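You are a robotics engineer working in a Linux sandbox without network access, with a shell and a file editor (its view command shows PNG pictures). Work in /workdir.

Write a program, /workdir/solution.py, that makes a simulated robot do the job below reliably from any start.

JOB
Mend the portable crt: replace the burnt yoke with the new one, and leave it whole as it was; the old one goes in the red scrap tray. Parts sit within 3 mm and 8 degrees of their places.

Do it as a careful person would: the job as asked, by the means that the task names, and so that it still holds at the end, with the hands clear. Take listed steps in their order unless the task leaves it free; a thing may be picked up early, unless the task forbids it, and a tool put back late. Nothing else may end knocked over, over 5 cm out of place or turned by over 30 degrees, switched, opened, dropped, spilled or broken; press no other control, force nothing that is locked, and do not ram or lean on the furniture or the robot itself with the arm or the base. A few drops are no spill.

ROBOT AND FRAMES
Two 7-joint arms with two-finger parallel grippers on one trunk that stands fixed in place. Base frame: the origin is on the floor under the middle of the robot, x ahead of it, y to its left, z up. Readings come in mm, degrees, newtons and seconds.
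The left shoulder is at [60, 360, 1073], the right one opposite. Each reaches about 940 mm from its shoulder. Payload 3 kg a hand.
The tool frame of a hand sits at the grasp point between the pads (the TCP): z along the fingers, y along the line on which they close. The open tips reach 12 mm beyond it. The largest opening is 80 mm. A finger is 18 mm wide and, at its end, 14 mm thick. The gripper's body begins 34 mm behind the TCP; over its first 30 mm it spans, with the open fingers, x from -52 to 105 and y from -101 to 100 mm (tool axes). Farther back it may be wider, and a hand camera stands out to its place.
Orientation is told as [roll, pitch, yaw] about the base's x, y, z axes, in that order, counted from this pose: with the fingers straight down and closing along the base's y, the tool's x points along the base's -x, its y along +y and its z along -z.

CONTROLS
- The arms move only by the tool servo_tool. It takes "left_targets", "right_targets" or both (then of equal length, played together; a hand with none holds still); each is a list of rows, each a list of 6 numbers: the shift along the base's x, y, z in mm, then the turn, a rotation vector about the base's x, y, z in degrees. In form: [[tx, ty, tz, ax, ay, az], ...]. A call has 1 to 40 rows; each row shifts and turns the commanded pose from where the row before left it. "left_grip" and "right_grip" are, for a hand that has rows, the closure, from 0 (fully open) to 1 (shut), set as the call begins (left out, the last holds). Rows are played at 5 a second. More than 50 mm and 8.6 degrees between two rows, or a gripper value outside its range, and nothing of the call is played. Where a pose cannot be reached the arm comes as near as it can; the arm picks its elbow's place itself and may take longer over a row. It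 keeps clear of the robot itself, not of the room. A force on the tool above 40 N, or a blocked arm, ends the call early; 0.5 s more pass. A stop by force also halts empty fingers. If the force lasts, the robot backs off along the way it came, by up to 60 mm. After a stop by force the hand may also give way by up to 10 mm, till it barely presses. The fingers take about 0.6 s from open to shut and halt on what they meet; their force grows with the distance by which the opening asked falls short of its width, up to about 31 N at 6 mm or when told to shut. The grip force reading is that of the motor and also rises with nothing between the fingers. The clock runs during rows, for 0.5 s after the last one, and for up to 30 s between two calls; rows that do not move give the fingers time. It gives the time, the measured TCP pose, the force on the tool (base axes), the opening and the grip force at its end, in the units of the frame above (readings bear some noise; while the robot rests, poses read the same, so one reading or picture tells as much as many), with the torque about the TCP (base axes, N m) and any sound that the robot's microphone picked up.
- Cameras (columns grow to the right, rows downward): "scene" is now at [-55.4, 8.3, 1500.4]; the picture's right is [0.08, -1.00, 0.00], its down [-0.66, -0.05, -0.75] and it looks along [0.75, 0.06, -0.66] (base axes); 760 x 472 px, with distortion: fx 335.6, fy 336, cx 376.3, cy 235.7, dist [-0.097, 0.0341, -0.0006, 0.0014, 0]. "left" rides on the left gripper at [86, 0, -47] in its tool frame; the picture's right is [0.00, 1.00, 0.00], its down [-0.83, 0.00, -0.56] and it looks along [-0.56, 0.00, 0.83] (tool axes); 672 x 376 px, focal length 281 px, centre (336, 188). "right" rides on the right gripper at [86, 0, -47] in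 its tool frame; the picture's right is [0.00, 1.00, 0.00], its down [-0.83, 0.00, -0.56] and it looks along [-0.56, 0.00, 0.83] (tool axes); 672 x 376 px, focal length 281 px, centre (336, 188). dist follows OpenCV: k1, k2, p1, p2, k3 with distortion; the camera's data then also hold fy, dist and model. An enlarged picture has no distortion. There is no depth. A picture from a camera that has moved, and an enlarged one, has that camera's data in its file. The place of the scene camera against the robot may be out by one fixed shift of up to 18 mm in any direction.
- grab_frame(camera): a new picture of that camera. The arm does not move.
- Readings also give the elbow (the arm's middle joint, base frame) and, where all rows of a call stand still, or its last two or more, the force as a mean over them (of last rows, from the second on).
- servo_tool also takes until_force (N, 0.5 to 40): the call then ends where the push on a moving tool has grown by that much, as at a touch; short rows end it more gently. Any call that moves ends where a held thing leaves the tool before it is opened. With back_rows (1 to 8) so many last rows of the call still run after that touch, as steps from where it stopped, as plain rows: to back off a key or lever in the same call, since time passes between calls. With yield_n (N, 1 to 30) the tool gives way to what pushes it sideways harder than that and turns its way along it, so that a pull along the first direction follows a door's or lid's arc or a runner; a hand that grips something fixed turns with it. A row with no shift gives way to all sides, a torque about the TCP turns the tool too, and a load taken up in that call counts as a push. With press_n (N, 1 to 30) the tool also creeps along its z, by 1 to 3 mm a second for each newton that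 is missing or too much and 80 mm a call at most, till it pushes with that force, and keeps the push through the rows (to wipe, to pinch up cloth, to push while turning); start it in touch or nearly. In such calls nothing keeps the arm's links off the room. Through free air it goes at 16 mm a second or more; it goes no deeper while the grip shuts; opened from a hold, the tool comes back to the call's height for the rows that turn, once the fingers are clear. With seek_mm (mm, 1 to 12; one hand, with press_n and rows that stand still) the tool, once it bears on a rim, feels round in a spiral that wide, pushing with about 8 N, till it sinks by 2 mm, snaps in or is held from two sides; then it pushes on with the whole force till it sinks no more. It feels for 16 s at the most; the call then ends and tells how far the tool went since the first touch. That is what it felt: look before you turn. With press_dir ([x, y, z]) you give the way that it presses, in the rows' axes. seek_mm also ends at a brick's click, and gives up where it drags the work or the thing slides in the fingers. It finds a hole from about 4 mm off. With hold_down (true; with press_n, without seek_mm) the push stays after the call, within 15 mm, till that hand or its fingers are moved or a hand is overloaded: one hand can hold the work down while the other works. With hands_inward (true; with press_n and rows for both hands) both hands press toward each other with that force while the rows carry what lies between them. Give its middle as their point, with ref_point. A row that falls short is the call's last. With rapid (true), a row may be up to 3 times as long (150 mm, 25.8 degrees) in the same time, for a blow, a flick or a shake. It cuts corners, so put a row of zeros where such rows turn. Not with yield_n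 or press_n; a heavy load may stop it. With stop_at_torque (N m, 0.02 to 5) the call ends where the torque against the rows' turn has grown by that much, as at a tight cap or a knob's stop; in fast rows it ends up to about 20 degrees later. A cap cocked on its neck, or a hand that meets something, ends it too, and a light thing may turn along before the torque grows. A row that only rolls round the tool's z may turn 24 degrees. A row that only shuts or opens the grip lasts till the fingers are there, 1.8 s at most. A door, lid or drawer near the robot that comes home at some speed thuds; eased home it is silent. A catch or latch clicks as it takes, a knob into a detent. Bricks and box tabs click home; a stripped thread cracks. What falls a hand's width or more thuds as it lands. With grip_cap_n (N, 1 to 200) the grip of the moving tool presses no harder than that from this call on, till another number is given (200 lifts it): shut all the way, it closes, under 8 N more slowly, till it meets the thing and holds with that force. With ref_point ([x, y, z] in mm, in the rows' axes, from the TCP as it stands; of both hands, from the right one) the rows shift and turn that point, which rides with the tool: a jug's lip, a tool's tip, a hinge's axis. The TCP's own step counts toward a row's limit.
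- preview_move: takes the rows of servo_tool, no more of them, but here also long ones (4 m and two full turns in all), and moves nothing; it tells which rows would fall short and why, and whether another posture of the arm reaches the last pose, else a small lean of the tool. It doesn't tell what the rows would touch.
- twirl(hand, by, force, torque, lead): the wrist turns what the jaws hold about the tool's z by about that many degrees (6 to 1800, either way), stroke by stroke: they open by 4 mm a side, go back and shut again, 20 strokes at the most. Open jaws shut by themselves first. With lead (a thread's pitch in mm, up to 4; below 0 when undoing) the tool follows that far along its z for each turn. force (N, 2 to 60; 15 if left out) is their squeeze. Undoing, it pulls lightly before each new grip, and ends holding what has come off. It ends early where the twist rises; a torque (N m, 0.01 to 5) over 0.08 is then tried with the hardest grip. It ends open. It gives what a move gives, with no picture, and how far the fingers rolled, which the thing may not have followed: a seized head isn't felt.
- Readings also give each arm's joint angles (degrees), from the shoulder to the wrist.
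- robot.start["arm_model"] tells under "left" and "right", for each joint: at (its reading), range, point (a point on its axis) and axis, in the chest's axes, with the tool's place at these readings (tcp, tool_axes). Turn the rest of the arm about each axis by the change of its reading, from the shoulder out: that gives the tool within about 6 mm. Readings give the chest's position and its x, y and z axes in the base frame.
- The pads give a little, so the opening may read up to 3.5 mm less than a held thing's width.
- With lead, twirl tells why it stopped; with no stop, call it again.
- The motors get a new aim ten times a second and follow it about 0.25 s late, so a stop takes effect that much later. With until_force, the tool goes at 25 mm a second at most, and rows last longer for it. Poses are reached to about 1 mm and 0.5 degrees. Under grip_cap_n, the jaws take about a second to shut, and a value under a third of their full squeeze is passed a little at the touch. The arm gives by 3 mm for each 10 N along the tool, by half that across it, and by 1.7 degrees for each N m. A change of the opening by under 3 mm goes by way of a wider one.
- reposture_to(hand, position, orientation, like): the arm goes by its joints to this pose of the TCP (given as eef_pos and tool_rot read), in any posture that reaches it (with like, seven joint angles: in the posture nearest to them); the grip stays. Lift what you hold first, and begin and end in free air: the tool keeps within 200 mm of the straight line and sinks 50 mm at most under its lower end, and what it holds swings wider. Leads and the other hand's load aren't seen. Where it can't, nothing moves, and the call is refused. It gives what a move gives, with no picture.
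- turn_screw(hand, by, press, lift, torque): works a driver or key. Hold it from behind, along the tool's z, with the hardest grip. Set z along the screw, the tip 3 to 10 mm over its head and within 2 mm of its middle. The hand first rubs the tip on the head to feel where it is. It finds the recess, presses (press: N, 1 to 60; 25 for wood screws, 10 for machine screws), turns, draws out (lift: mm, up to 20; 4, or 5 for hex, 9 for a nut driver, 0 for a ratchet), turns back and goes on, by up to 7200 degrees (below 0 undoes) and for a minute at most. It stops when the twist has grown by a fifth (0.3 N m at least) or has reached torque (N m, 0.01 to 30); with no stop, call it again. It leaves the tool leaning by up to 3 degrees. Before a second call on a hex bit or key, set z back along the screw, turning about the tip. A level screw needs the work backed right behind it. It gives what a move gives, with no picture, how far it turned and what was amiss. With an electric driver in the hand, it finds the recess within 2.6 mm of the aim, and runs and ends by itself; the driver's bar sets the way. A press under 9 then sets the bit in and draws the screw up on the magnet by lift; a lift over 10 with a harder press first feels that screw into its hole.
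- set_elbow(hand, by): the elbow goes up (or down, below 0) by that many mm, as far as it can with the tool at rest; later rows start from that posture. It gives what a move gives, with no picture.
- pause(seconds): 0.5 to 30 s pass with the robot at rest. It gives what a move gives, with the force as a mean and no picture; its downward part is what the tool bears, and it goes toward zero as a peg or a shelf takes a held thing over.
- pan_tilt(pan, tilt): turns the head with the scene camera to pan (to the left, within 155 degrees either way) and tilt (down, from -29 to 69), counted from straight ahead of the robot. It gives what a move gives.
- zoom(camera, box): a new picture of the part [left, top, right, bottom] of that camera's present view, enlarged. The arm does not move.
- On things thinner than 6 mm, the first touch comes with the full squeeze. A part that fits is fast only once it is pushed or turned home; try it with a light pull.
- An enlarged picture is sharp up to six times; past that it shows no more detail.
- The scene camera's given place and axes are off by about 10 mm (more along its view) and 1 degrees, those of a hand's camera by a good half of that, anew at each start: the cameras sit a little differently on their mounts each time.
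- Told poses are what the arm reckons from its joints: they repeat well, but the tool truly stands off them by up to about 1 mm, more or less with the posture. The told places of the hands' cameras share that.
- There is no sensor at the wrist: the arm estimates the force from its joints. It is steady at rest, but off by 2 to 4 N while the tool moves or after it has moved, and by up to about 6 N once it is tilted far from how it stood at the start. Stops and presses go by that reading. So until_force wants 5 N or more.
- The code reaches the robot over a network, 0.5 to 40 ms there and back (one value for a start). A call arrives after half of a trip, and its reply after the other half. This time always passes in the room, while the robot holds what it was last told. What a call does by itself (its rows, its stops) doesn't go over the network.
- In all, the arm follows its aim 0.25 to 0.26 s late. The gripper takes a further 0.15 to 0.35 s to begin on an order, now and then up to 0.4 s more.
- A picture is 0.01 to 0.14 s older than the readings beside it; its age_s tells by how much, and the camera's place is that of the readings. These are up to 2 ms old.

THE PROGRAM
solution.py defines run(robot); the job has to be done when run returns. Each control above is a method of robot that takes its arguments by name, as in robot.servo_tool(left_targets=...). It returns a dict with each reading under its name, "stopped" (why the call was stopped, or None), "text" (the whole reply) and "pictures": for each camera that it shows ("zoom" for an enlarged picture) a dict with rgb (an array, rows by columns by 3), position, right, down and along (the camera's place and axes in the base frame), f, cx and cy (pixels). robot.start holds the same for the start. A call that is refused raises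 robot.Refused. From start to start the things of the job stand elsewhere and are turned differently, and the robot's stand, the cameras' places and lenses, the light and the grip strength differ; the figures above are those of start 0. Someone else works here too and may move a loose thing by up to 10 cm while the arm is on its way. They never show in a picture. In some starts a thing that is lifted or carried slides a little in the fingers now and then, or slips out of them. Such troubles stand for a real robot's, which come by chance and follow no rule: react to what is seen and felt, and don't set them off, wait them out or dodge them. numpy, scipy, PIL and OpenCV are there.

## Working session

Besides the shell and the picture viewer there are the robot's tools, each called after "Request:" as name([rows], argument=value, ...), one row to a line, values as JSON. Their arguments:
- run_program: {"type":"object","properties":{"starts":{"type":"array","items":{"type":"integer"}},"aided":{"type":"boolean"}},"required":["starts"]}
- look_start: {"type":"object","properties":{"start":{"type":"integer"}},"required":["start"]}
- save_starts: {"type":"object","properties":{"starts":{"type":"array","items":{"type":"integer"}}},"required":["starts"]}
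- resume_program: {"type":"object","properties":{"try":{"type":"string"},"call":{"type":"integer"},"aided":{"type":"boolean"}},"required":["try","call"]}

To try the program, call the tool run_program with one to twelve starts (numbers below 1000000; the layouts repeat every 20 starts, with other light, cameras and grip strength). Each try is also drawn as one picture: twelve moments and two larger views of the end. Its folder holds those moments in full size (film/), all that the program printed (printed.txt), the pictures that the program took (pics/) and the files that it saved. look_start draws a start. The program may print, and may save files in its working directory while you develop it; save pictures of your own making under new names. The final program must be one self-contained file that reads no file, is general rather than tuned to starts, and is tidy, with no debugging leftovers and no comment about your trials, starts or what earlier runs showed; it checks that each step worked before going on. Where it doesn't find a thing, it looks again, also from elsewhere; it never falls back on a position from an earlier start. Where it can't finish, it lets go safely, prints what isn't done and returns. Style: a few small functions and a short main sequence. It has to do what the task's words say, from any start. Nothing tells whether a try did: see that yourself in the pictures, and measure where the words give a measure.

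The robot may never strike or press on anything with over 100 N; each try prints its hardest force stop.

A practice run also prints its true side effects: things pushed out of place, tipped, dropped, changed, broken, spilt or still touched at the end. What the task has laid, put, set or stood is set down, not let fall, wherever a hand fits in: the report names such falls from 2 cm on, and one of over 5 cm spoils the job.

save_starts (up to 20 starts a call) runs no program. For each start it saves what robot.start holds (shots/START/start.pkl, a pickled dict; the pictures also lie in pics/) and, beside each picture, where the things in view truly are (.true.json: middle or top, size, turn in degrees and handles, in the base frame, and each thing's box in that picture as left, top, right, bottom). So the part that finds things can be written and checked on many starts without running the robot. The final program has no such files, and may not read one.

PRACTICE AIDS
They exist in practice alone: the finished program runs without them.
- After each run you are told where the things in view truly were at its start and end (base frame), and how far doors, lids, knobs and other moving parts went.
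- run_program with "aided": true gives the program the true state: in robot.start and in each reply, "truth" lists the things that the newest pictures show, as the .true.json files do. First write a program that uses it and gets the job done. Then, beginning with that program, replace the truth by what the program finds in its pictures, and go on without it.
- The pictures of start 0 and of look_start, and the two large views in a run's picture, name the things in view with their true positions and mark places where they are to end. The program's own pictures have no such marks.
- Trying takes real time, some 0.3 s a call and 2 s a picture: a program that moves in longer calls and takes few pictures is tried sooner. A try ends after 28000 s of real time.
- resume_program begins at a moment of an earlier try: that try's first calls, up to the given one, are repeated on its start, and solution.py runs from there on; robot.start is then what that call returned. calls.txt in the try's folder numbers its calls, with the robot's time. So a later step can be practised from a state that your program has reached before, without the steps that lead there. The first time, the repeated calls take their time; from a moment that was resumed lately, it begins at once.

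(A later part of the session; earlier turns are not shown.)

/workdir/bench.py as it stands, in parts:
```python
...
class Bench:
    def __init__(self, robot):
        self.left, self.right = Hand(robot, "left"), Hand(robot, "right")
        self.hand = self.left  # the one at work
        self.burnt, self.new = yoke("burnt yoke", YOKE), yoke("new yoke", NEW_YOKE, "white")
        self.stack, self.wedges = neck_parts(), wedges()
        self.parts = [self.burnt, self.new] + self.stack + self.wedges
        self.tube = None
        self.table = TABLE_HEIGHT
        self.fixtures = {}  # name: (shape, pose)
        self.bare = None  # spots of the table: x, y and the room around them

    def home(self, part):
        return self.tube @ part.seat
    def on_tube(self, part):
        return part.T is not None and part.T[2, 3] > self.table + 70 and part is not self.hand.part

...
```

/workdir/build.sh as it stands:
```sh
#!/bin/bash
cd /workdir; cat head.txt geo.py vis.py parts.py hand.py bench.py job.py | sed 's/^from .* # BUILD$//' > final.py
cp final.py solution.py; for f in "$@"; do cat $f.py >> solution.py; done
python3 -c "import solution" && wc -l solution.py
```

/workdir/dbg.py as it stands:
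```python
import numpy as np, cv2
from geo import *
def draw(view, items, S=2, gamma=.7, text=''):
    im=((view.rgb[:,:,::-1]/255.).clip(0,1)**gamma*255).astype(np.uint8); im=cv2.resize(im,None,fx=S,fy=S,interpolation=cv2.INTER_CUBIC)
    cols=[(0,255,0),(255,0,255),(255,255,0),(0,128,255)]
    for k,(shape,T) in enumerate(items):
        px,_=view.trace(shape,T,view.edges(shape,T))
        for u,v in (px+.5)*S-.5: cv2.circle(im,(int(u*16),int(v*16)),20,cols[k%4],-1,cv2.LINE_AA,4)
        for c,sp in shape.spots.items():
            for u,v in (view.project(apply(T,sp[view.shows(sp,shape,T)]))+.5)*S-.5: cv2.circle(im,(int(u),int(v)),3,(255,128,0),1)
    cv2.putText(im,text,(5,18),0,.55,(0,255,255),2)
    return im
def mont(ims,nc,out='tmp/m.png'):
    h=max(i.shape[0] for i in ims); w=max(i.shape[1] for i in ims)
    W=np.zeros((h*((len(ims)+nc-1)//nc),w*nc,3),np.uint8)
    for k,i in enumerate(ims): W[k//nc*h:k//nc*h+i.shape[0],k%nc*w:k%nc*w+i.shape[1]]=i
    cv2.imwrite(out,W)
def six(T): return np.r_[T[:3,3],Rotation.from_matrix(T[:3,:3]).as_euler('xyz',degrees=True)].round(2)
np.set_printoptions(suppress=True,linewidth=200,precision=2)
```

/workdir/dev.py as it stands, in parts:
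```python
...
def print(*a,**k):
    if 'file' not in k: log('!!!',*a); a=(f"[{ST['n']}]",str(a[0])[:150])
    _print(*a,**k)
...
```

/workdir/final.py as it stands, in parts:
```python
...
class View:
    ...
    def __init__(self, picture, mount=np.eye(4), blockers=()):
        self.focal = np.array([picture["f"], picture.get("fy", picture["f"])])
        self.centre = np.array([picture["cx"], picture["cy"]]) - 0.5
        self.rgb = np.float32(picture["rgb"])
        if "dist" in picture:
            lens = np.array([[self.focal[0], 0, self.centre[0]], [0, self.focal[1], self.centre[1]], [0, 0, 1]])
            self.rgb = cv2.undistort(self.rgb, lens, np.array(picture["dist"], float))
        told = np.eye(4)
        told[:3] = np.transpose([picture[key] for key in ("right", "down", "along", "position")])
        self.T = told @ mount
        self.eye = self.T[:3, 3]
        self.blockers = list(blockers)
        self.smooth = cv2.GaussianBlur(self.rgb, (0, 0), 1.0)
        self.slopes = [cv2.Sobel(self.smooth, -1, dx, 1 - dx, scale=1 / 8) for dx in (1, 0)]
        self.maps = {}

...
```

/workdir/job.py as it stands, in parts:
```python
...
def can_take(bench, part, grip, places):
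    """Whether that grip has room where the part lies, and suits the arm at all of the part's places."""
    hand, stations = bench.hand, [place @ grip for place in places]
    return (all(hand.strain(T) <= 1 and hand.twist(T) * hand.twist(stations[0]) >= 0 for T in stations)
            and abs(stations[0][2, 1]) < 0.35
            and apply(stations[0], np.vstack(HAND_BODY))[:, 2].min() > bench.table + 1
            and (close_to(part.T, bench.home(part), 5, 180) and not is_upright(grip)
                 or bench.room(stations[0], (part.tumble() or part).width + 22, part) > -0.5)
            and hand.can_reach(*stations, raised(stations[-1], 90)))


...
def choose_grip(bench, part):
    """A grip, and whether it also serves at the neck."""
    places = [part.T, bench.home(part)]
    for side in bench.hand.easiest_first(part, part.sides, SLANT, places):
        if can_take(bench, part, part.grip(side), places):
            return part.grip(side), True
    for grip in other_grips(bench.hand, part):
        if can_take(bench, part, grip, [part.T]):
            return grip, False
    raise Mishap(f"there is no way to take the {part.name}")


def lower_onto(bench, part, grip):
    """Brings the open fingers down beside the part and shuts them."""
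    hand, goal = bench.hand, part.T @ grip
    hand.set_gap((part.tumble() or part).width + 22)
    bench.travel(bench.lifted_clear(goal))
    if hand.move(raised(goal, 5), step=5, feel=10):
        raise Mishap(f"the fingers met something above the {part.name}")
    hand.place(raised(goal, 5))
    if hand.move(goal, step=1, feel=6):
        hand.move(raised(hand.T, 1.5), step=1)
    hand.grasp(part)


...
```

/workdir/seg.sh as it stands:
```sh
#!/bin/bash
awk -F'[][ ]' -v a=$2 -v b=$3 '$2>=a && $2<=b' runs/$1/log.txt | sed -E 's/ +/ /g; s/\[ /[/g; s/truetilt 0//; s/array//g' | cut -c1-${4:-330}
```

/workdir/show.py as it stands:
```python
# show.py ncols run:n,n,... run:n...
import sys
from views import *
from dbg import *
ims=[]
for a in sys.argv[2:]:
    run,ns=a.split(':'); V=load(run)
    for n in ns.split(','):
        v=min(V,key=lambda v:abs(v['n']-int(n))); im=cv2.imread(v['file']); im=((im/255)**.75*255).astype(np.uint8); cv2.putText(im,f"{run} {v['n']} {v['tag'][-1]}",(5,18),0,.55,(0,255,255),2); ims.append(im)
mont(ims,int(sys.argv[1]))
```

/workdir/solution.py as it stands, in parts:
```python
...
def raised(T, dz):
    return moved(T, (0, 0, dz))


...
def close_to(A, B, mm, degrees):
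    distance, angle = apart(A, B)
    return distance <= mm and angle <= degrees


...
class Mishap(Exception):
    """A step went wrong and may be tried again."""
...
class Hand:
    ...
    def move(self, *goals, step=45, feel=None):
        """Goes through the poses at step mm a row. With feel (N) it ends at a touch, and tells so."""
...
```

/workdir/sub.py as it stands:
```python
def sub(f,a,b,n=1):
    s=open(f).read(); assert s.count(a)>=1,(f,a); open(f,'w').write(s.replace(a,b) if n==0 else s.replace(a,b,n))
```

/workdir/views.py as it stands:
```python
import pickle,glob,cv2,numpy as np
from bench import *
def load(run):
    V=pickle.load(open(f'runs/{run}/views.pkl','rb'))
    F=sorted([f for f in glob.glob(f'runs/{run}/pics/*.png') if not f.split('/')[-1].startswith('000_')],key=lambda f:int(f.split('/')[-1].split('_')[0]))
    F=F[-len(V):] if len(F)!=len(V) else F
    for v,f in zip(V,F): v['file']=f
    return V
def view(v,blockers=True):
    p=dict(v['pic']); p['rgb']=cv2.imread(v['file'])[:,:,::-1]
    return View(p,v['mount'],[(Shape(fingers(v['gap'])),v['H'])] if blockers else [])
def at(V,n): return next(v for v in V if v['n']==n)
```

```bash
cd /workdir && ./seg.sh 022_start2 408 418 260 | grep -v "False score"; echo; ./seg.sh 022_start107 580 590 260 | grep -v "False score"; python3 show.py 3 022_start2:410,421,424 022_start107:582,593,596
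```

```text
[409 1147] inspect/travel l 20 [426.8 -96.1 825.5] [0 48 -157] e [0.2 0.2 0.3] g 79.9 F [-0.8 -2.8 -1.5] q [36 36 28 116 -81 65 -38]
[411 1161] inspect/travel l 40 [530.4 207.6 857. ] [0 33 57] e [-18.5 -53.4 43.5] g 79.9 F [0.3 1.2 1.3] q [-9 20 19 128 30 52 43]
[412 1163] inspect/travel l 8 [548.6 260.5 814. ] [0 48 94] e [-0.3 -0.5 0.5] g 79.9 F [-0.7 -0.9 -1.3] q [-21 26 21 132 66 43 34]
[413 1163] see clamp True score 0.95 [] [552.2 214.7 739.6 1.7 6.9 124. ] ERR [0.6 -1.4 -0.4] yaw -0.0 
[415 1166] lower_onto/set_gap l 4 [548.6 260.4 814. ] [0 48 94] e g 54.1 F [-1. -0.9 -1.2] q [-21 26 21 132 66 43 34]
[416 1174] lower_onto/travel l 36 [552.1 216.3 830.2] [5 -5 -118] e [0.5 0.1 -0.2] g 54.1 F [1.1 -0.3 -0.7] q [-25 24 37 137 -22 22 -89]
[417 1178] bring/lower_onto l 16 [551.7 216.4 762.7] [5 -5 -118] e [0.1 0.2 5. ] g 54.1 F [-1.8 -1.7 -2.2] q [-16 33 26 134 -30 15 -83] stopped in row 16 (left hand): the force on the tool changed by as much as was asked; the commanded pose now lies on the row
[417 1178] !!! Trying again: the fingers met something above the clamp.
[418 1179] bring/lift l 3 [551.2 216. 777.9] [5 -5 -118] e [-0.5 -0.4 -0.8] g 54.1 F [-0.5 -1.8 -0.4] q [-18 31 28 134 -29 16 -84]

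[580 1521] overlook/travel l 18 [580.6 349.6 1159.6] [0 34 -96] e [0.3 -0.4 -0.2] g 79.8 F [-0.2 0. -0.6] q [5 -6 8 116 -34 77 -74]
[581 1523] survey/set_gap l 4 [580.6 349.7 1159.7] [0 34 -96] e g 0.0 F [-0.6 -0.1 -0.6] q [5 -6 8 116 -34 77 -74]
[582 1523] survey {'leaflet': ([906.3, 86. , 739.8]), 'tray': ([624.9, -300.4, 739.8, 0. , 0. , 12.9])} 217
[583 1526] locate/set_gap l 4 [580.6 349.7 1159.7] [0 34 -96] e g 79.8 F [-0.6 0. -1.6] q [5 -6 8 116 -34 77 -74]
[584 1530] inspect/travel l 16 [503.5 149.9 863.5] [0 48 -134] e [-0.1 -0.3 -0.2] g 79.8 F [0.5 -0.6 -1.4] q [18 16 19 136 -76 55 -36]
[585 1530] see purple ring True score 0.79 [1.0] [534.4 182.3 745.8 18. -11.8 -106.3] ERR [3.2 6.2 -0.2] yaw 175.7 truetilt 159
[587 1532] lower_onto/set_gap l 4 [503.6 150.1 863.8] [0 48 -134] e g 62.8 F [0.8 -1.1 -1.8] q [18 16 19 136 -76 55 -36]
[588 1536] lower_onto/travel l 15 [531.3 186.5 823.1] [15 -16 -92] e [0.1 0.6 -0.1] g 62.8 F [-1.3 -2.1 0. ] q [-20 24 31 146 -22 -4 -60]
[589 1540] bring/lower_onto l 13 [531. 185.2 764.8] [15 -16 -92] e [-0.2 -0.7 1.7] g 62.8 F [-0.1 -1.9 1. ] q [-7 33 18 143 -22 -12 -61] stopped in row 13 (left hand): the force on the tool changed by as much as was asked; the commanded pose now lies on the ro
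[589 1540] !!! Trying again: the fingers met something above the purple ring.
[590 1540] bring/lift l 2 [530.7 185.2 774.8] [15 -16 -92] e [-0.3 0. 0. ] g 62.8 F [0.6 -1.1 1.3] q [-8 31 20 143 -22 -10 -60]
```

View /workdir/tmp/m.png

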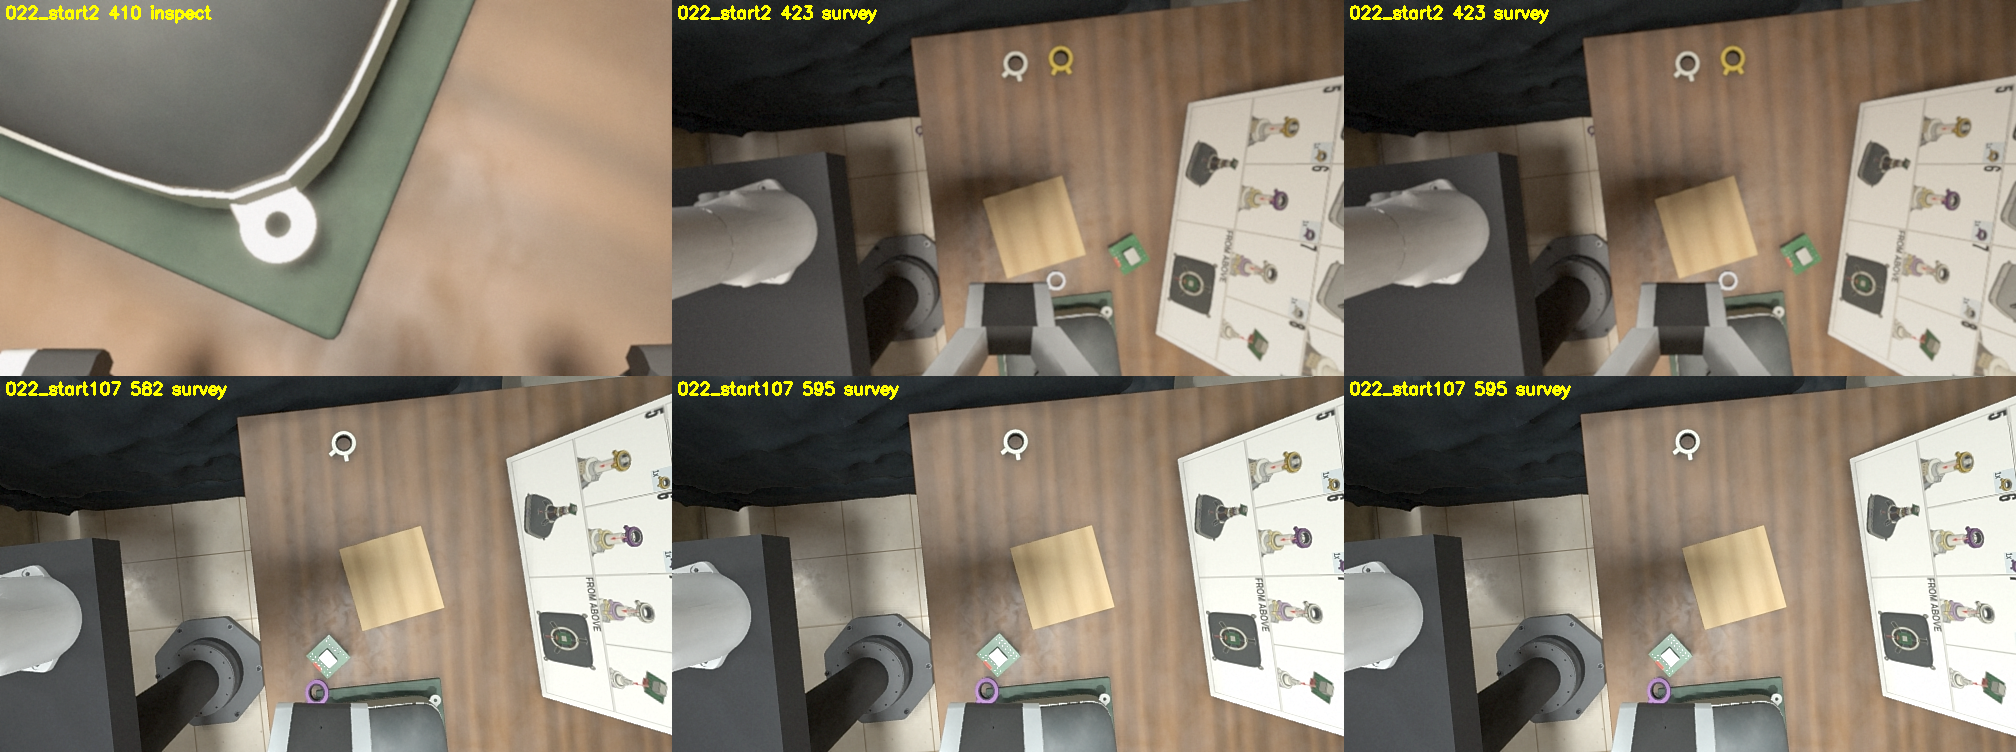

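```bash
cd /workdir && python3 - <<'E'
from sub import sub
sub('bench.py','''        self.bare = None  # spots of the table: x, y and the room around them
''','''        self.bare = None  # spots of the table: x, y and the room around them
        self.blocked = []  # poses to which the fingers didn't get down
''')
sub('job.py','''            and abs(stations[0][2, 1]) < 0.35
''','''            and abs(stations[0][2, 1]) < 0.35
            and not any(close_to(stations[0], T, 12, 180) and abs(stations[0][:3, 1] @ T[:3, 1]) > 0.93
                        for T in bench.blocked)
''')
sub('job.py','''            return grip, False
    raise''','''            return grip, False
    bench.blocked.clear()
    raise''')
sub('job.py','''    if hand.move(raised(goal, 5), step=5, feel=10):
        raise Mishap(f"the fingers met''','''    if hand.move(raised(goal, 5), step=5, feel=10):
        bench.blocked += [] if bench.on_tube(part) else [goal]
        raise Mishap(f"the fingers met''')
E
./build.sh && awk 'length>120{print FILENAME": "FNR": "length}' solution.py; cp solution.py v2_clean.py; tail -5 solution.py
```

```text
1284 solution.py
            del to_do[0]
        print("The yoke is replaced and the tube is whole again.")
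    except (Failure, Mishap, robot.Refused) as trouble:
        print(f"Stopped: {trouble}. Not done: {'; '.join(name for name, _ in to_do)}.")
    finish(bench)
```

Request:
run_program(starts=[112,113,114,115,116,117,118,119,120,121,122,123], aided=false)

```text
start 112: the program ran to its end; ended at 1196 s after 525 calls; force stops 0; side effects: none; picture: runs/023_start112/film.png
truly, at the start (base frame, mm): new yoke middle [630.0, 348.0, 773.0], turned -70.0 degrees; yoke wedge middle [607.0, -6.0, 853.0], turned -120.0 degrees; yoke wedge middle [705.0, 50.0, 853.0], turned 0.0 degrees; yoke wedge middle [607.0, 106.0, 853.0], turned 120.0 degrees; yellow magnet ring middle [636.0, 50.0, 927.0], turned -90.0 degrees; purple magnet ring middle [636.0, 50.0, 937.0], turned -90.0 degrees; white magnet ring middle [636.0, 50.0, 947.0], turned -90.0 degrees; neck clamp middle [640.0, 44.0, 917.0], turned -90.0 degrees; socket board middle [640.0, 50.0, 979.0], turned -90.0 degrees; burnt yoke middle [640.0, 50.0, 884.0], turned -90.0 degrees; scrap top [721.0, -229.0, 744.0], turned -64.0 degrees
truly, at the end (base frame, mm): new yoke middle [641.0, 49.0, 884.0], turned -90.0 degrees; yoke wedge middle [609.0, -7.0, 853.0], turned -120.0 degrees; yoke wedge middle [706.0, 49.0, 853.0], turned 1.0 degrees; yoke wedge middle [607.0, 107.0, 853.0], turned 120.0 degrees; yellow magnet ring middle [636.0, 49.0, 927.0], turned -89.0 degrees; purple magnet ring middle [637.0, 49.0, 937.0], turned -92.0 degrees; white magnet ring middle [636.0, 48.0, 947.0], turned -90.0 degrees; neck clamp middle [640.0, 44.0, 917.0], turned -90.0 degrees; socket board middle [640.0, 49.0, 979.0], turned -90.0 degrees; burnt yoke middle [721.0, -231.0, 771.0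], turned -131.0 degrees; scrap top [721.0, -229.0, 744.0], turned -64.0 degrees
Trying again: the yellow ring slipped out of the fingers.
Trying again: the fingers shut to 0.0 mm, which is not the yellow ring.
Trying again: the fingers shut to 33.5 mm, which is not the yellow ring.
The yoke is replaced and the tube is whole again.

start 113: the program ran to its end; ended at 1207 s after 544 calls; force stops 0; side effects: none; picture: runs/023_start113/film.png
truly, at the start (base frame, mm): new yoke middle [643.0, 190.0, 773.0], turned -56.0 degrees; yoke wedge middle [557.0, -156.0, 853.0], turned -120.0 degrees; yoke wedge middle [655.0, -100.0, 853.0], turned 0.0 degrees; yoke wedge middle [557.0, -44.0, 853.0], turned 120.0 degrees; yellow magnet ring middle [586.0, -100.0, 927.0], turned -90.0 degrees; purple magnet ring middle [586.0, -100.0, 937.0], turned -90.0 degrees; white magnet ring middle [586.0, -100.0, 947.0], turned -90.0 degrees; neck clamp middle [590.0, -106.0, 917.0], turned -90.0 degrees; socket board middle [590.0, -100.0, 979.0], turned -90.0 degrees; burnt yoke middle [590.0, -100.0, 884.0], turned -90.0 degrees; scrap top [574.0, -409.0, 744.0], turned -102.0 degrees; red scrap tray middle [574.0, -409.0, 756.0], turned -102.0 degrees; portable tube middle [590.0, -100.0, 862.0], turned -90.0 degrees; yoke board middle [600.0, 187.0, 743.0], turned -81.0 degrees
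truly, at the end (base frame, mm): new yoke middle [591.0, -100.0, 884.0], turned -85.0 degrees; yoke wedge middle [558.0, -157.0, 853.0], turned -120.0 degrees; yoke wedge middle [655.0, -101.0, 853.0], turned 0.0 degrees; yoke wedge middle [558.0, -43.0, 853.0], turned 120.0 degrees; yellow magnet ring middle [586.0, -101.0, 927.0], turned -90.0 degrees; purple magnet ring middle [586.0, -101.0, 937.0], turned -89.0 degrees; white magnet ring middle [586.0, -101.0, 947.0], turned -89.0 degrees; neck clamp middle [590.0, -106.0, 917.0], turned -90.0 degrees; socket board middle [590.0, -100.0, 979.0], turned -89.0 degrees; burnt yoke middle [572.0, -407.0, 771.0], turned -135.0 degrees; scrap top [574.0, -409.0, 744.0], turned -102.0 degrees; red scrap tray middle [574.0, -409.0, 756.0], turned -102.0 degrees
The yoke is replaced and the tube is whole again.

start 114: the program ran to its end; ended at 929 s after 342 calls; force stops 0; side effects: yk tube tipped; yk tube on the floor; yk burnt on the floor; yk wedge0 on the floor; yk wedge1 on the floor; yk tube was pushed out of place; picture: runs/023_start114/film.png
truly, at the start (base frame, mm): new yoke middle [700.0, 283.0, 773.0], turned 33.0 degrees; yoke wedge middle [657.0, -6.0, 853.0], turned -120.0 degrees; yoke wedge middle [755.0, 50.0, 853.0], turned 0.0 degrees; yoke wedge middle [657.0, 106.0, 853.0], turned 120.0 degrees; yellow magnet ring middle [686.0, 50.0, 927.0], turned -90.0 degrees; purple magnet ring middle [686.0, 50.0, 937.0], turned -90.0 degrees; white magnet ring middle [686.0, 50.0, 947.0], turned -90.0 degrees; neck clamp middle [690.0, 44.0, 917.0], turned -90.0 degrees; socket board middle [690.0, 50.0, 979.0], turned -90.0 degrees; burnt yoke middle [690.0, 50.0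, 884.0], turned -90.0 degrees; scrap top [729.0, -234.0, 744.0], turned -102.0 degrees; red scrap tray middle [729.0, -234.0, 756.0], turned -102.0 degrees; portable tube middle [690.0, 50.0, 862.0], turned -90.0 degrees; yoke board middle [690.0, 310.0, 743.0], turned -104.0 degrees
truly, at the end (base frame, mm): new yoke middle [700.0, 283.0, 773.0], turned 33.0 degrees; yoke wedge middle [516.0, -169.0, 749.0], turned 105.0 degrees; yellow magnet ring middle [672.0, 526.0, 745.0], turned -34.0 degrees; purple magnet ring middle [592.0, 587.0, 745.0], turned -45.0 degrees; white magnet ring middle [672.0, 606.0, 745.0], turned -28.0 degrees; neck clamp middle [740.0, 426.0, 745.0], turned -32.0 degrees; socket board middle [554.0, 369.0, 754.0], turned -54.0 degrees; scrap top [729.0, -234.0, 744.0], turned -102.0 degrees
Trying again: the burnt yoke slipped out of the fingers.
Trying again: the fingers shut to 0.0 mm, which is not the burnt yoke.
Trying again: there is no way to take the burnt yoke.
Trying again: the fingers shut to 0.0 mm, which is not the burnt yoke.
Trying again: the fingers shut to 0.0 mm, which is not the burnt yoke.
Trying again: the fingers shut to 0.0 mm, which is not the burnt yoke.
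Trying again: the fingers shut to 0.0 mm, which is not the burnt yoke.
Stopped: the burnt yoke could not be put in its place. Not done: scrap the burnt yoke; fit the new yoke; push in the wedge at -60 degrees; push in the wedge at 180 degrees; push in the wedge at 60 degrees; put back the clamp; put back the yellow ring; put back the purple ring; put back the white ring; put back the socket board.

start 115: the program ran to its end; ended at 1146 s after 525 calls; force stops 0; side effects: none; picture: runs/023_start115/film.png
truly, at the start (base frame, mm): new yoke middle [569.0, 273.0, 773.0], turned -159.0 degrees; yoke wedge middle [557.0, -106.0, 853.0], turned -120.0 degrees; yoke wedge middle [655.0, -50.0, 853.0], turned 0.0 degrees; yoke wedge middle [557.0, 6.0, 853.0], turned 120.0 degrees; yellow magnet ring middle [586.0, -50.0, 927.0], turned -90.0 degrees; purple magnet ring middle [586.0, -50.0, 937.0], turned -90.0 degrees; white magnet ring middle [586.0, -50.0, 947.0], turned -90.0 degrees; neck clamp middle [590.0, -56.0, 917.0], turned -90.0 degrees; socket board middle [590.0, -50.0, 979.0], turned -90.0 degrees; burnt yoke middle [590.0, -50.0, 884.0], turned -90.0 degrees; scrap top [590.0, -344.0, 744.0], turned -74.0 degrees; red scrap tray middle [590.0, -344.0, 756.0], turned -74.0 degrees
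truly, at the end (base frame, mm): new yoke middle [591.0, -51.0, 884.0], turned -89.0 degrees; yoke wedge middle [557.0, -107.0, 853.0], turned -120.0 degrees; yoke wedge middle [656.0, -50.0, 853.0], turned 0.0 degrees; yoke wedge middle [557.0, 5.0, 853.0], turned 120.0 degrees; yellow magnet ring middle [586.0, -51.0, 927.0], turned -90.0 degrees; purple magnet ring middle [587.0, -52.0, 937.0], turned -89.0 degrees; white magnet ring middle [586.0, -52.0, 947.0], turned -90.0 degrees; neck clamp middle [590.0, -56.0, 917.0], turned -90.0 degrees; socket board middle [590.0, -51.0, 979.0], turned -90.0 degrees; burnt yoke middle [591.0, -346.0, 771.0], turned -128.0 degrees; scrap top [590.0, -344.0, 744.0], turned -74.0 degrees; red scrap tray middle [590.0, -344.0, 756.0], turned -74.0 degrees
The yoke is replaced and the tube is whole again.

start 116: the program ran to its end; ended at 1221 s after 554 calls; force stops 0; side effects: none; picture: runs/023_start116/film.png
truly, at the start (base frame, mm): new yoke middle [585.0, 312.0, 773.0], turned 82.0 degrees; yoke wedge middle [557.0, -106.0, 853.0], turned -120.0 degrees; yoke wedge middle [655.0, -50.0, 853.0], turned 0.0 degrees; yoke wedge middle [557.0, 6.0, 853.0], turned 120.0 degrees; yellow magnet ring middle [586.0, -50.0, 927.0], turned -90.0 degrees; purple magnet ring middle [586.0, -50.0, 937.0], turned -90.0 degrees; white magnet ring middle [586.0, -50.0, 947.0], turned -90.0 degrees; neck clamp middle [590.0, -56.0, 917.0], turned -90.0 degrees; socket board middle [590.0, -50.0, 979.0], turned -90.0 degrees; burnt yoke middle [590.0, -50.0, 884.0], turned -90.0 degrees; scrap top [622.0, -328.0, 744.0], turned -84.0 degrees
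truly, at the end (base frame, mm): new yoke middle [590.0, -50.0, 884.0], turned -87.0 degrees; yoke wedge middle [556.0, -107.0, 853.0], turned -121.0 degrees; yoke wedge middle [656.0, -51.0, 853.0], turned 2.0 degrees; yoke wedge middle [556.0, 5.0, 853.0], turned 121.0 degrees; yellow magnet ring middle [586.0, -51.0, 927.0], turned -90.0 degrees; purple magnet ring middle [586.0, -50.0, 937.0], turned -88.0 degrees; white magnet ring middle [586.0, -50.0, 947.0], turned -89.0 degrees; neck clamp middle [590.0, -56.0, 917.0], turned -90.0 degrees; socket board middle [590.0, -50.0, 979.0], turned -90.0 degrees; burnt yoke middle [619.0, -329.0, 771.0], turned -125.0 degrees; scrap top [622.0, -328.0, 744.0], turned -84.0 degrees; red scrap tray middle [622.0, -328.0, 756.0], turned -84.0 degrees
The yoke is replaced and the tube is whole again.

start 117: the program ran to its end; ended at 1140 s after 507 calls; force stops 0; side effects: none; picture: runs/023_start117/film.png
truly, at the start (base frame, mm): new yoke middle [667.0, 230.0, 773.0], turned -138.0 degrees; yoke wedge middle [657.0, -56.0, 853.0], turned -120.0 degrees; yoke wedge middle [755.0, 0.0, 853.0], turned 0.0 degrees; yoke wedge middle [657.0, 56.0, 853.0], turned 120.0 degrees; yellow magnet ring middle [686.0, 0.0, 927.0], turned -90.0 degrees; purple magnet ring middle [686.0, 0.0, 937.0], turned -90.0 degrees; white magnet ring middle [686.0, 0.0, 947.0], turned -90.0 degrees; neck clamp middle [690.0, -6.0, 917.0], turned -90.0 degrees; socket board middle [690.0, 0.0, 979.0], turned -90.0 degrees; burnt yoke middle [690.0, 0.0, 884.0], turned -90.0 degrees; scrap top [765.0, -322.0, 744.0], turned -113.0 degrees
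truly, at the end (base frame, mm): new yoke middle [690.0, 0.0, 884.0], turned -86.0 degrees; yoke wedge middle [658.0, -58.0, 853.0], turned -121.0 degrees; yoke wedge middle [756.0, 1.0, 853.0], turned 0.0 degrees; yoke wedge middle [657.0, 57.0, 853.0], turned 120.0 degrees; yellow magnet ring middle [686.0, -1.0, 927.0], turned -90.0 degrees; purple magnet ring middle [686.0, -1.0, 937.0], turned -89.0 degrees; white magnet ring middle [686.0, -1.0, 947.0], turned -90.0 degrees; neck clamp middle [690.0, -6.0, 917.0], turned -90.0 degrees; socket board middle [690.0, 0.0, 979.0], turned -90.0 degrees; burnt yoke middle [762.0, -322.0, 771.0], turned -127.0 degrees; scrap top [765.0, -322.0, 744.0], turned -113.0 degrees
The yoke is replaced and the tube is whole again.

start 118: the program ran to its end; ended at 1231 s after 541 calls; force stops 0; side effects: none; picture: runs/023_start118/film.png
truly, at the start (base frame, mm): new yoke middle [623.0, 255.0, 771.0], turned 117.0 degrees; yoke wedge middle [657.0, -56.0, 853.0], turned -120.0 degrees; yoke wedge middle [755.0, 0.0, 853.0], turned 0.0 degrees; yoke wedge middle [657.0, 56.0, 853.0], turned 120.0 degrees; yellow magnet ring middle [686.0, 0.0, 927.0], turned -90.0 degrees; purple magnet ring middle [686.0, 0.0, 937.0], turned -90.0 degrees; white magnet ring middle [686.0, 0.0, 947.0], turned -90.0 degrees; neck clamp middle [690.0, -6.0, 917.0], turned -90.0 degrees; socket board middle [690.0, 0.0, 979.0], turned -90.0 degrees; burnt yoke middle [690.0, 0.0, 884.0], turned -90.0 degrees; scrap top [672.0, -319.0, 744.0], turned -86.0 degrees; red scrap tray middle [672.0, -319.0, 756.0], turned -86.0 degrees
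truly, at the end (base frame, mm): new yoke middle [690.0, -1.0, 884.0], turned -88.0 degrees; yoke wedge middle [658.0, -57.0, 853.0], turned -120.0 degrees; yoke wedge middle [756.0, -1.0, 853.0], turned -1.0 degrees; yoke wedge middle [658.0, 56.0, 853.0], turned 119.0 degrees; yellow magnet ring middle [687.0, -1.0, 927.0], turned -89.0 degrees; purple magnet ring middle [687.0, -1.0, 937.0], turned -89.0 degrees; white magnet ring middle [686.0, -1.0, 947.0], turned -90.0 degrees; neck clamp middle [690.0, -6.0, 917.0], turned -90.0 degrees; socket board middle [690.0, 0.0, 979.0], turned -89.0 degrees; burnt yoke middle [670.0, -319.0, 771.0], turned -127.0 degrees; scrap top [672.0, -319.0, 744.0], turned -86.0 degrees
The yoke is replaced and the tube is whole again.

start 119: the program ran to its end; ended at 1135 s after 511 calls; force stops 0; side effects: none; picture: runs/023_start119/film.png
truly, at the start (base frame, mm): new yoke middle [688.0, 292.0, 773.0], turned 161.0 degrees; yoke wedge middle [657.0, -106.0, 853.0], turned -120.0 degrees; yoke wedge middle [755.0, -50.0, 853.0], turned 0.0 degrees; yoke wedge middle [657.0, 6.0, 853.0], turned 120.0 degrees; yellow magnet ring middle [686.0, -50.0, 927.0], turned -90.0 degrees; purple magnet ring middle [686.0, -50.0, 937.0], turned -90.0 degrees; white magnet ring middle [686.0, -50.0, 947.0], turned -90.0 degrees; neck clamp middle [690.0, -56.0, 917.0], turned -90.0 degrees; socket board middle [690.0, -50.0, 979.0], turned -90.0 degrees; burnt yoke middle [690.0, -50.0, 884.0], turned -90.0 degrees; scrap top [736.0, -372.0, 744.0], turned -84.0 degrees
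truly, at the end (base frame, mm): new yoke middle [690.0, -51.0, 884.0], turned -90.0 degrees; yoke wedge middle [658.0, -107.0, 853.0], turned -120.0 degrees; yoke wedge middle [756.0, -50.0, 853.0], turned 1.0 degrees; yoke wedge middle [659.0, 7.0, 853.0], turned 120.0 degrees; yellow magnet ring middle [687.0, -51.0, 927.0], turned -90.0 degrees; purple magnet ring middle [686.0, -51.0, 937.0], turned -89.0 degrees; white magnet ring middle [687.0, -51.0, 947.0], turned -90.0 degrees; neck clamp middle [690.0, -56.0, 917.0], turned -90.0 degrees; socket board middle [690.0, -50.0, 979.0], turned -90.0 degrees; burnt yoke middle [738.0, -369.0, 771.0], turned -132.0 degrees; scrap top [736.0, -372.0, 744.0], turned -84.0 degrees
The yoke is replaced and the tube is whole again.

start 120: the program ran to its end; ended at 1041 s after 475 calls; force stops 0; side effects: none; picture: runs/023_start120/film.png
truly, at the start (base frame, mm): new yoke middle [737.0, 272.0, 772.0], turned -34.0 degrees; yoke wedge middle [707.0, -156.0, 853.0], turned -120.0 degrees; yoke wedge middle [805.0, -100.0, 853.0], turned 0.0 degrees; yoke wedge middle [707.0, -44.0, 853.0], turned 120.0 degrees; yellow magnet ring middle [736.0, -100.0, 927.0], turned -90.0 degrees; purple magnet ring middle [736.0, -100.0, 937.0], turned -90.0 degrees; white magnet ring middle [736.0, -100.0, 947.0], turned -90.0 degrees; neck clamp middle [740.0, -106.0, 917.0], turned -90.0 degrees; socket board middle [740.0, -100.0, 979.0], turned -90.0 degrees; burnt yoke middle [740.0, -100.0, 884.0], turned -90.0 degrees; scrap top [791.0, -376.0, 744.0], turned -92.0 degrees
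truly, at the end (base frame, mm): new yoke middle [740.0, -100.0, 884.0], turned -89.0 degrees; yoke wedge middle [708.0, -157.0, 853.0], turned -120.0 degrees; yoke wedge middle [805.0, -100.0, 853.0], turned 0.0 degrees; yoke wedge middle [708.0, -43.0, 853.0], turned 120.0 degrees; yellow magnet ring middle [736.0, -101.0, 927.0], turned -90.0 degrees; purple magnet ring middle [736.0, -101.0, 937.0], turned -89.0 degrees; white magnet ring middle [736.0, -101.0, 947.0], turned -90.0 degrees; neck clamp middle [740.0, -106.0, 917.0], turned -90.0 degrees; socket board middle [740.0, -100.0, 979.0], turned -90.0 degrees; burnt yoke middle [790.0, -378.0, 771.0], turned -131.0 degrees; scrap top [791.0, -376.0, 744.0], turned -92.0 degrees
The yoke is replaced and the tube is whole again.

start 121: the program ran to its end; ended at 1081 s after 481 calls; force stops 0; side effects: none; picture: runs/023_start121/film.png
truly, at the start (base frame, mm): new yoke middle [506.0, 246.0, 771.0], turned -8.0 degrees; yoke wedge middle [557.0, -106.0, 853.0], turned -120.0 degrees; yoke wedge middle [655.0, -50.0, 853.0], turned 0.0 degrees; yoke wedge middle [557.0, 6.0, 853.0], turned 120.0 degrees; yellow magnet ring middle [586.0, -50.0, 927.0], turned -90.0 degrees; purple magnet ring middle [586.0, -50.0, 937.0], turned -90.0 degrees; white magnet ring middle [586.0, -50.0, 947.0], turned -90.0 degrees; neck clamp middle [590.0, -56.0, 917.0], turned -90.0 degrees; socket board middle [590.0, -50.0, 979.0], turned -90.0 degrees; burnt yoke middle [590.0, -50.0, 884.0], turned -90.0 degrees; scrap top [605.0, -322.0, 744.0], turned -96.0 degrees
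truly, at the end (base frame, mm): new yoke middle [590.0, -50.0, 884.0], turned -90.0 degrees; yoke wedge middle [557.0, -107.0, 853.0], turned -121.0 degrees; yoke wedge middle [656.0, -50.0, 853.0], turned 0.0 degrees; yoke wedge middle [556.0, 6.0, 853.0], turned 120.0 degrees; yellow magnet ring middle [586.0, -51.0, 927.0], turned -90.0 degrees; purple magnet ring middle [586.0, -51.0, 937.0], turned -90.0 degrees; white magnet ring middle [586.0, -51.0, 947.0], turned -90.0 degrees; neck clamp middle [590.0, -56.0, 917.0], turned -90.0 degrees; socket board middle [590.0, -50.0, 979.0], turned -90.0 degrees; burnt yoke middle [605.0, -321.0, 771.0], turned -126.0 degrees; scrap top [605.0, -322.0, 744.0], turned -96.0 degrees; red scrap tray middle [605.0, -322.0, 756.0], turned -96.0 degrees
Trying again: the white ring slipped out of the fingers.
The yoke is replaced and the tube is whole again.

start 122: the program ran to its end; ended at 1165 s after 522 calls; force stops 0; side effects: none; picture: runs/023_start122/film.png
truly, at the start (base frame, mm): new yoke middle [508.0, 379.0, 773.0], turned -136.0 degrees; yoke wedge middle [507.0, -6.0, 853.0], turned -120.0 degrees; yoke wedge middle [605.0, 50.0, 853.0], turned 0.0 degrees; yoke wedge middle [507.0, 106.0, 853.0], turned 120.0 degrees; yellow magnet ring middle [536.0, 50.0, 927.0], turned -90.0 degrees; purple magnet ring middle [536.0, 50.0, 937.0], turned -90.0 degrees; white magnet ring middle [536.0, 50.0, 947.0], turned -90.0 degrees; neck clamp middle [540.0, 44.0, 917.0], turned -90.0 degrees; socket board middle [540.0, 50.0, 979.0], turned -90.0 degrees; burnt yoke middle [540.0, 50.0, 884.0], turned -90.0 degrees; scrap top [545.0, -256.0, 744.0], turned -61.0 degrees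; red scrap tray middle [545.0, -256.0, 756.0], turned -61.0 degrees; yoke board middle [524.0, 315.0, 743.0], turned -79.0 degrees; portable tube middle [540.0, 50.0, 862.0], turned -90.0 degrees
truly, at the end (base frame, mm): new yoke middle [541.0, 49.0, 884.0], turned -89.0 degrees; yoke wedge middle [509.0, -8.0, 853.0], turned -122.0 degrees; yoke wedge middle [605.0, 49.0, 853.0], turned 0.0 degrees; yoke wedge middle [508.0, 105.0, 853.0], turned 121.0 degrees; yellow magnet ring middle [537.0, 49.0, 927.0], turned -89.0 degrees; purple magnet ring middle [537.0, 49.0, 937.0], turned -90.0 degrees; white magnet ring middle [537.0, 48.0, 947.0], turned -89.0 degrees; neck clamp middle [540.0, 44.0, 917.0], turned -91.0 degrees; socket board middle [540.0, 50.0, 979.0], turned -90.0 degrees; burnt yoke middle [547.0, -256.0, 771.0], turned -132.0 degrees; scrap top [545.0, -256.0, 744.0], turned -61.0 degrees; yoke board middle [524.0, 315.0, 743.0], turned -79.0 degrees; red scrap tray middle [545.0, -256.0, 756.0], turned -61.0 degrees
The yoke is replaced and the tube is whole again.

start 123: the program ran to its end; ended at 1244 s after 554 calls; force stops 0; side effects: none; picture: runs/023_start123/film.png
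truly, at the start (base frame, mm): new yoke middle [609.0, 205.0, 772.0], turned -157.0 degrees; yoke wedge middle [607.0, -106.0, 853.0], turned -120.0 degrees; yoke wedge middle [705.0, -50.0, 853.0], turned 0.0 degrees; yoke wedge middle [607.0, 6.0, 853.0], turned 120.0 degrees; yellow magnet ring middle [636.0, -50.0, 927.0], turned -90.0 degrees; purple magnet ring middle [636.0, -50.0, 937.0], turned -90.0 degrees; white magnet ring middle [636.0, -50.0, 947.0], turned -90.0 degrees; neck clamp middle [640.0, -56.0, 917.0], turned -90.0 degrees; socket board middle [640.0, -50.0, 979.0], turned -90.0 degrees; burnt yoke middle [640.0, -50.0, 884.0], turned -90.0 degrees; scrap top [704.0, -349.0, 744.0], turned -60.0 degrees; red scrap tray middle [704.0, -349.0, 756.0], turned -60.0 degrees; portable tube middle [640.0, -50.0, 862.0], turned -90.0 degrees
truly, at the end (base frame, mm): new yoke middle [641.0, -50.0, 884.0], turned -90.0 degrees; yoke wedge middle [609.0, -108.0, 853.0], turned -120.0 degrees; yoke wedge middle [706.0, -51.0, 853.0], turned 0.0 degrees; yoke wedge middle [609.0, 7.0, 853.0], turned 120.0 degrees; yellow magnet ring middle [637.0, -51.0, 927.0], turned -90.0 degrees; purple magnet ring middle [637.0, -51.0, 937.0], turned -90.0 degrees; white magnet ring middle [636.0, -51.0, 947.0], turned -90.0 degrees; neck clamp middle [640.0, -56.0, 917.0], turned -90.0 degrees; socket board middle [640.0, -50.0, 979.0], turned -91.0 degrees; burnt yoke middle [704.0, -347.0, 771.0], turned -129.0 degrees; scrap top [704.0, -349.0, 744.0], turned -60.0 degrees
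Trying again: the socket board slipped out of the fingers.
The yoke is replaced and the tube is whole again.
```

```bash
cd /workdir; ls runs/023_start114 runs/023_start114/film; ls runs/023_start114/pics | grep png | tr '\n' ' '; echo; sed -n '225,275p' runs/023_start114/calls.txt | cut -c1-260
```

```text
runs/023_start114:
calls.txt
film
film.png
pics
printed.txt
solution.py

runs/023_start114/film:
00_0s.png
01_38s.png
02_75s.png
03_138s.png
04_180s.png
05_226s.png
06_285s.png
07_356s.png
08_446s.png
09_597s.png
10_794s.png
11_929s.png
000_left.png 000_right.png 000_scene.png 002_zoom.png 008_zoom.png 013_left.png 016_zoom.png 020_zoom.png 022_zoom.png 028_zoom.png 030_zoom.png 037_left.png 040_left.png 043_zoom.png 050_left.png 054_zoom.png 075_zoom.png 081_left.png 084_zoom.png 105_zoom.png 111_left.png 115_zoom.png 135_zoom.png 141_left.png 144_zoom.png 164_zoom.png 170_left.png 173_zoom.png 193_zoom.png 196_zoom.png 197_zoom.png 210_zoom.png 211_zoom.png 213_zoom.png 214_zoom.png 226_zoom.png 227_zoom.png 231_zoom.png 232_zoom.png 245_zoom.png 246_zoom.png 252_right.png 255_zoom.png 271_right.png 274_zoom.png 277_right.png 280_zoom.png 282_zoom.png 285_right.png 288_zoom.png 290_zoom.png 293_zoom.png 296_right.png 299_zoom.png 301_zoom.png 304_right.png 317_right.png 320_zoom.png 323_right.png 329_right.png 332_zoom.png 344_right.png 347_zoom.png 358_right.png 361_zoom.png 373_right.png 376_zoom.png 
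225 526.9 s servo_tool
226 528.6 s servo_tool
227 530.3 s servo_tool
228 532.3 s servo_tool
229 535.7 s servo_tool
230 537.7 s servo_tool
231 545.1 s servo_tool
232 546.2 s reposture_to
233 551.3 s servo_tool
234 552.6 s servo_tool
235 552.6 s grab_frame
236 555.4 s servo_tool
237 559.1 s servo_tool
238 559.1 s zoom
239 564.2 s servo_tool
240 564.2 s grab_frame
241 597.1 s servo_tool
242 597.1 s zoom
243 601.8 s servo_tool
244 601.8 s zoom
245 609.0 s servo_tool
246 613.8 s servo_tool
247 613.8 s grab_frame
248 646.5 s servo_tool
249 646.5 s zoom
250 653.0 s servo_tool
251 653.0 s zoom
252 663.5 s servo_tool
253 664.2 s servo_tool
254 664.2 s zoom
255 675.6 s servo_tool
256 677.1 s servo_tool
257 677.1 s grab_frame
258 710.2 s servo_tool
259 710.2 s zoom
260 716.6 s servo_tool
261 716.6 s zoom
262 723.2 s servo_tool
263 725.1 s servo_tool
264 725.1 s grab_frame
265 732.0 s preview_move
266 734.1 s servo_tool
267 737.8 s servo_tool
268 740.9 s servo_tool
269 741.8 s servo_tool
270 743.5 s servo_tool
271 745.8 s servo_tool
272 747.6 s servo_tool
273 752.5 s servo_tool
274 753.3 s reposture_to
275 757.6 s servo_tool
```

View /workdir/runs/023_start114/film.png

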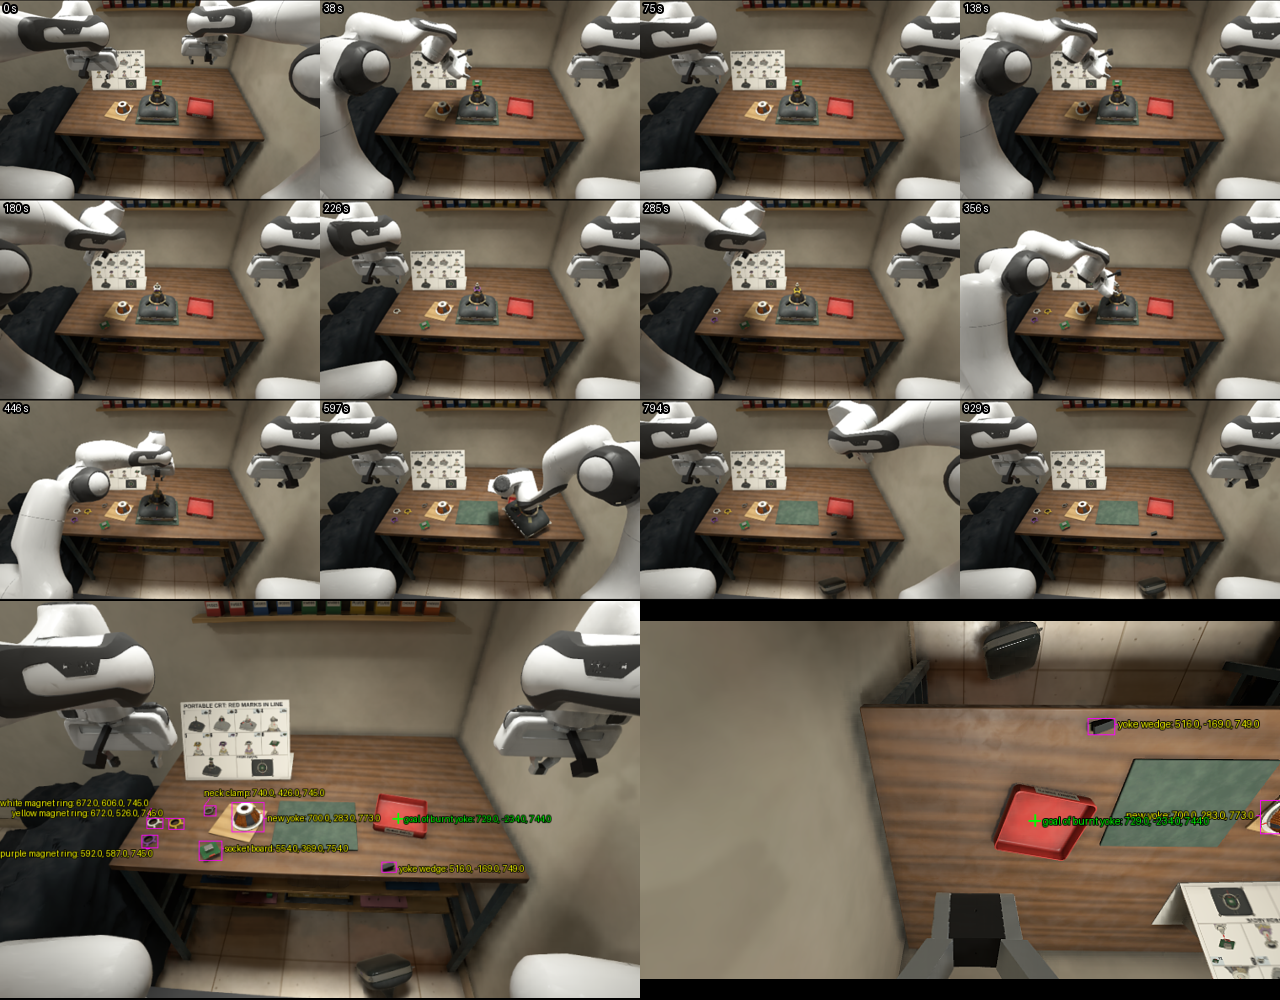

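```bash
cd /workdir && cat mont.py dbg.py | head -40; python3 - <<'E'
import cv2,json,numpy as np
from dbg import *
d='runs/023_start114/'
fs=['pics/255_zoom','pics/271_right','pics/274_zoom','pics/277_right','pics/280_zoom','pics/282_zoom','pics/285_right','film/09_597s']
ims=[]
for f in fs:
    im=cv2.imread(d+f+'.png'); im=((im/255)**.75*255).astype(np.uint8); cv2.putText(im,f,(5,18),0,.55,(0,255,255),2); ims.append(im)
    try: j=json.load(open(d+f+'.json')); print(f,{k:np.round(v,2).tolist() if isinstance(v,list) else v for k,v in j.items() if k in('position','along','right')})
    except Exception as e: pass
mont(ims,3)
E
sed -n '212,226p' runs/023_start114/calls.txt
```

```text
import sys
from PIL import Image
# mont.py out ncols maxw files...
out,nc,w=sys.argv[1],int(sys.argv[2]),int(sys.argv[3]); ims=[Image.open(f).convert('RGB') for f in sys.argv[4:]]
ims=[i.resize((w,int(i.height*w/i.width)),Image.LANCZOS) if i.width>w else i for i in ims]
w=max(i.width for i in ims)
rows=[ims[i:i+nc] for i in range(0,len(ims),nc)]
W=Image.new('RGB',(w*nc,sum(max(i.height for i in r) for r in rows))); y=0
for r in rows:
    for k,i in enumerate(r): W.paste(i,(k*w,y))
    y+=max(i.height for i in r)
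W.save(out)
import numpy as np, cv2
from geo import *
def draw(view, items, S=2, gamma=.7, text=''):
    im=((view.rgb[:,:,::-1]/255.).clip(0,1)**gamma*255).astype(np.uint8); im=cv2.resize(im,None,fx=S,fy=S,interpolation=cv2.INTER_CUBIC)
    cols=[(0,255,0),(255,0,255),(255,255,0),(0,128,255)]
    for k,(shape,T) in enumerate(items):
        px,_=view.trace(shape,T,view.edges(shape,T))
        for u,v in (px+.5)*S-.5: cv2.circle(im,(int(u*16),int(v*16)),20,cols[k%4],-1,cv2.LINE_AA,4)
        for c,sp in shape.spots.items():
            for u,v in (view.project(apply(T,sp[view.shows(sp,shape,T)]))+.5)*S-.5: cv2.circle(im,(int(u),int(v)),3,(255,128,0),1)
    cv2.putText(im,text,(5,18),0,.55,(0,255,255),2)
    return im
def mont(ims,nc,out='tmp/m.png'):
    h=max(i.shape[0] for i in ims); w=max(i.shape[1] for i in ims)
    W=np.zeros((h*((len(ims)+nc-1)//nc),w*nc,3),np.uint8)
    for k,i in enumerate(ims): W[k//nc*h:k//nc*h+i.shape[0],k%nc*w:k%nc*w+i.shape[1]]=i
    cv2.imwrite(out,W)
def six(T): return np.r_[T[:3,3],Rotation.from_matrix(T[:3,:3]).as_euler('xyz',degrees=True)].round(2)
np.set_printoptions(suppress=True,linewidth=200,precision=2)
pics/255_zoom {'position': [669.1, 55.9, 1066.5], 'right': [-0.26, -0.97, -0.0], 'along': [0.23, -0.06, -0.97]}
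pics/271_right {'position': [642.6, -293.7, 1246.4], 'right': [-0.96, -0.27, 0.0], 'along': [-0.0, 0.0, -1.0]}
pics/274_zoom {'position': [668.2, 56.4, 1107.1], 'right': [-0.26, -0.97, 0.0], 'along': [0.23, -0.06, -0.97]}
pics/277_right {'position': [718.9, 13.2, 1146.5], 'right': [-0.79, -0.61, -0.0], 'along': [-0.0, 0.0, -1.0]}
pics/280_zoom {'position': [697.7, -128.5, 1032.3], 'right': [-0.28, -0.96, 0.0], 'along': [0.23, -0.07, -0.97]}
pics/282_zoom {'position': [733.1, -123.1, 1054.8], 'right': [-0.84, -0.54, -0.01], 'along': [0.13, -0.2, -0.97]}
pics/285_right {'position': [641.0, -323.7, 1145.9], 'right': [-0.97, -0.23, 0.0], 'along': [-0.0, 0.0, -1.0]}
212 497.6 s zoom
213 504.9 s servo_tool
214 505.6 s reposture_to
215 510.0 s servo_tool
216 512.1 s servo_tool
217 512.1 s grab_frame
218 514.0 s servo_tool
219 517.9 s servo_tool
220 517.9 s zoom
221 520.7 s preview_move
222 522.0 s servo_tool
223 523.6 s servo_tool
224 526.0 s servo_tool
225 526.9 s servo_tool
226 528.6 s servo_tool
```

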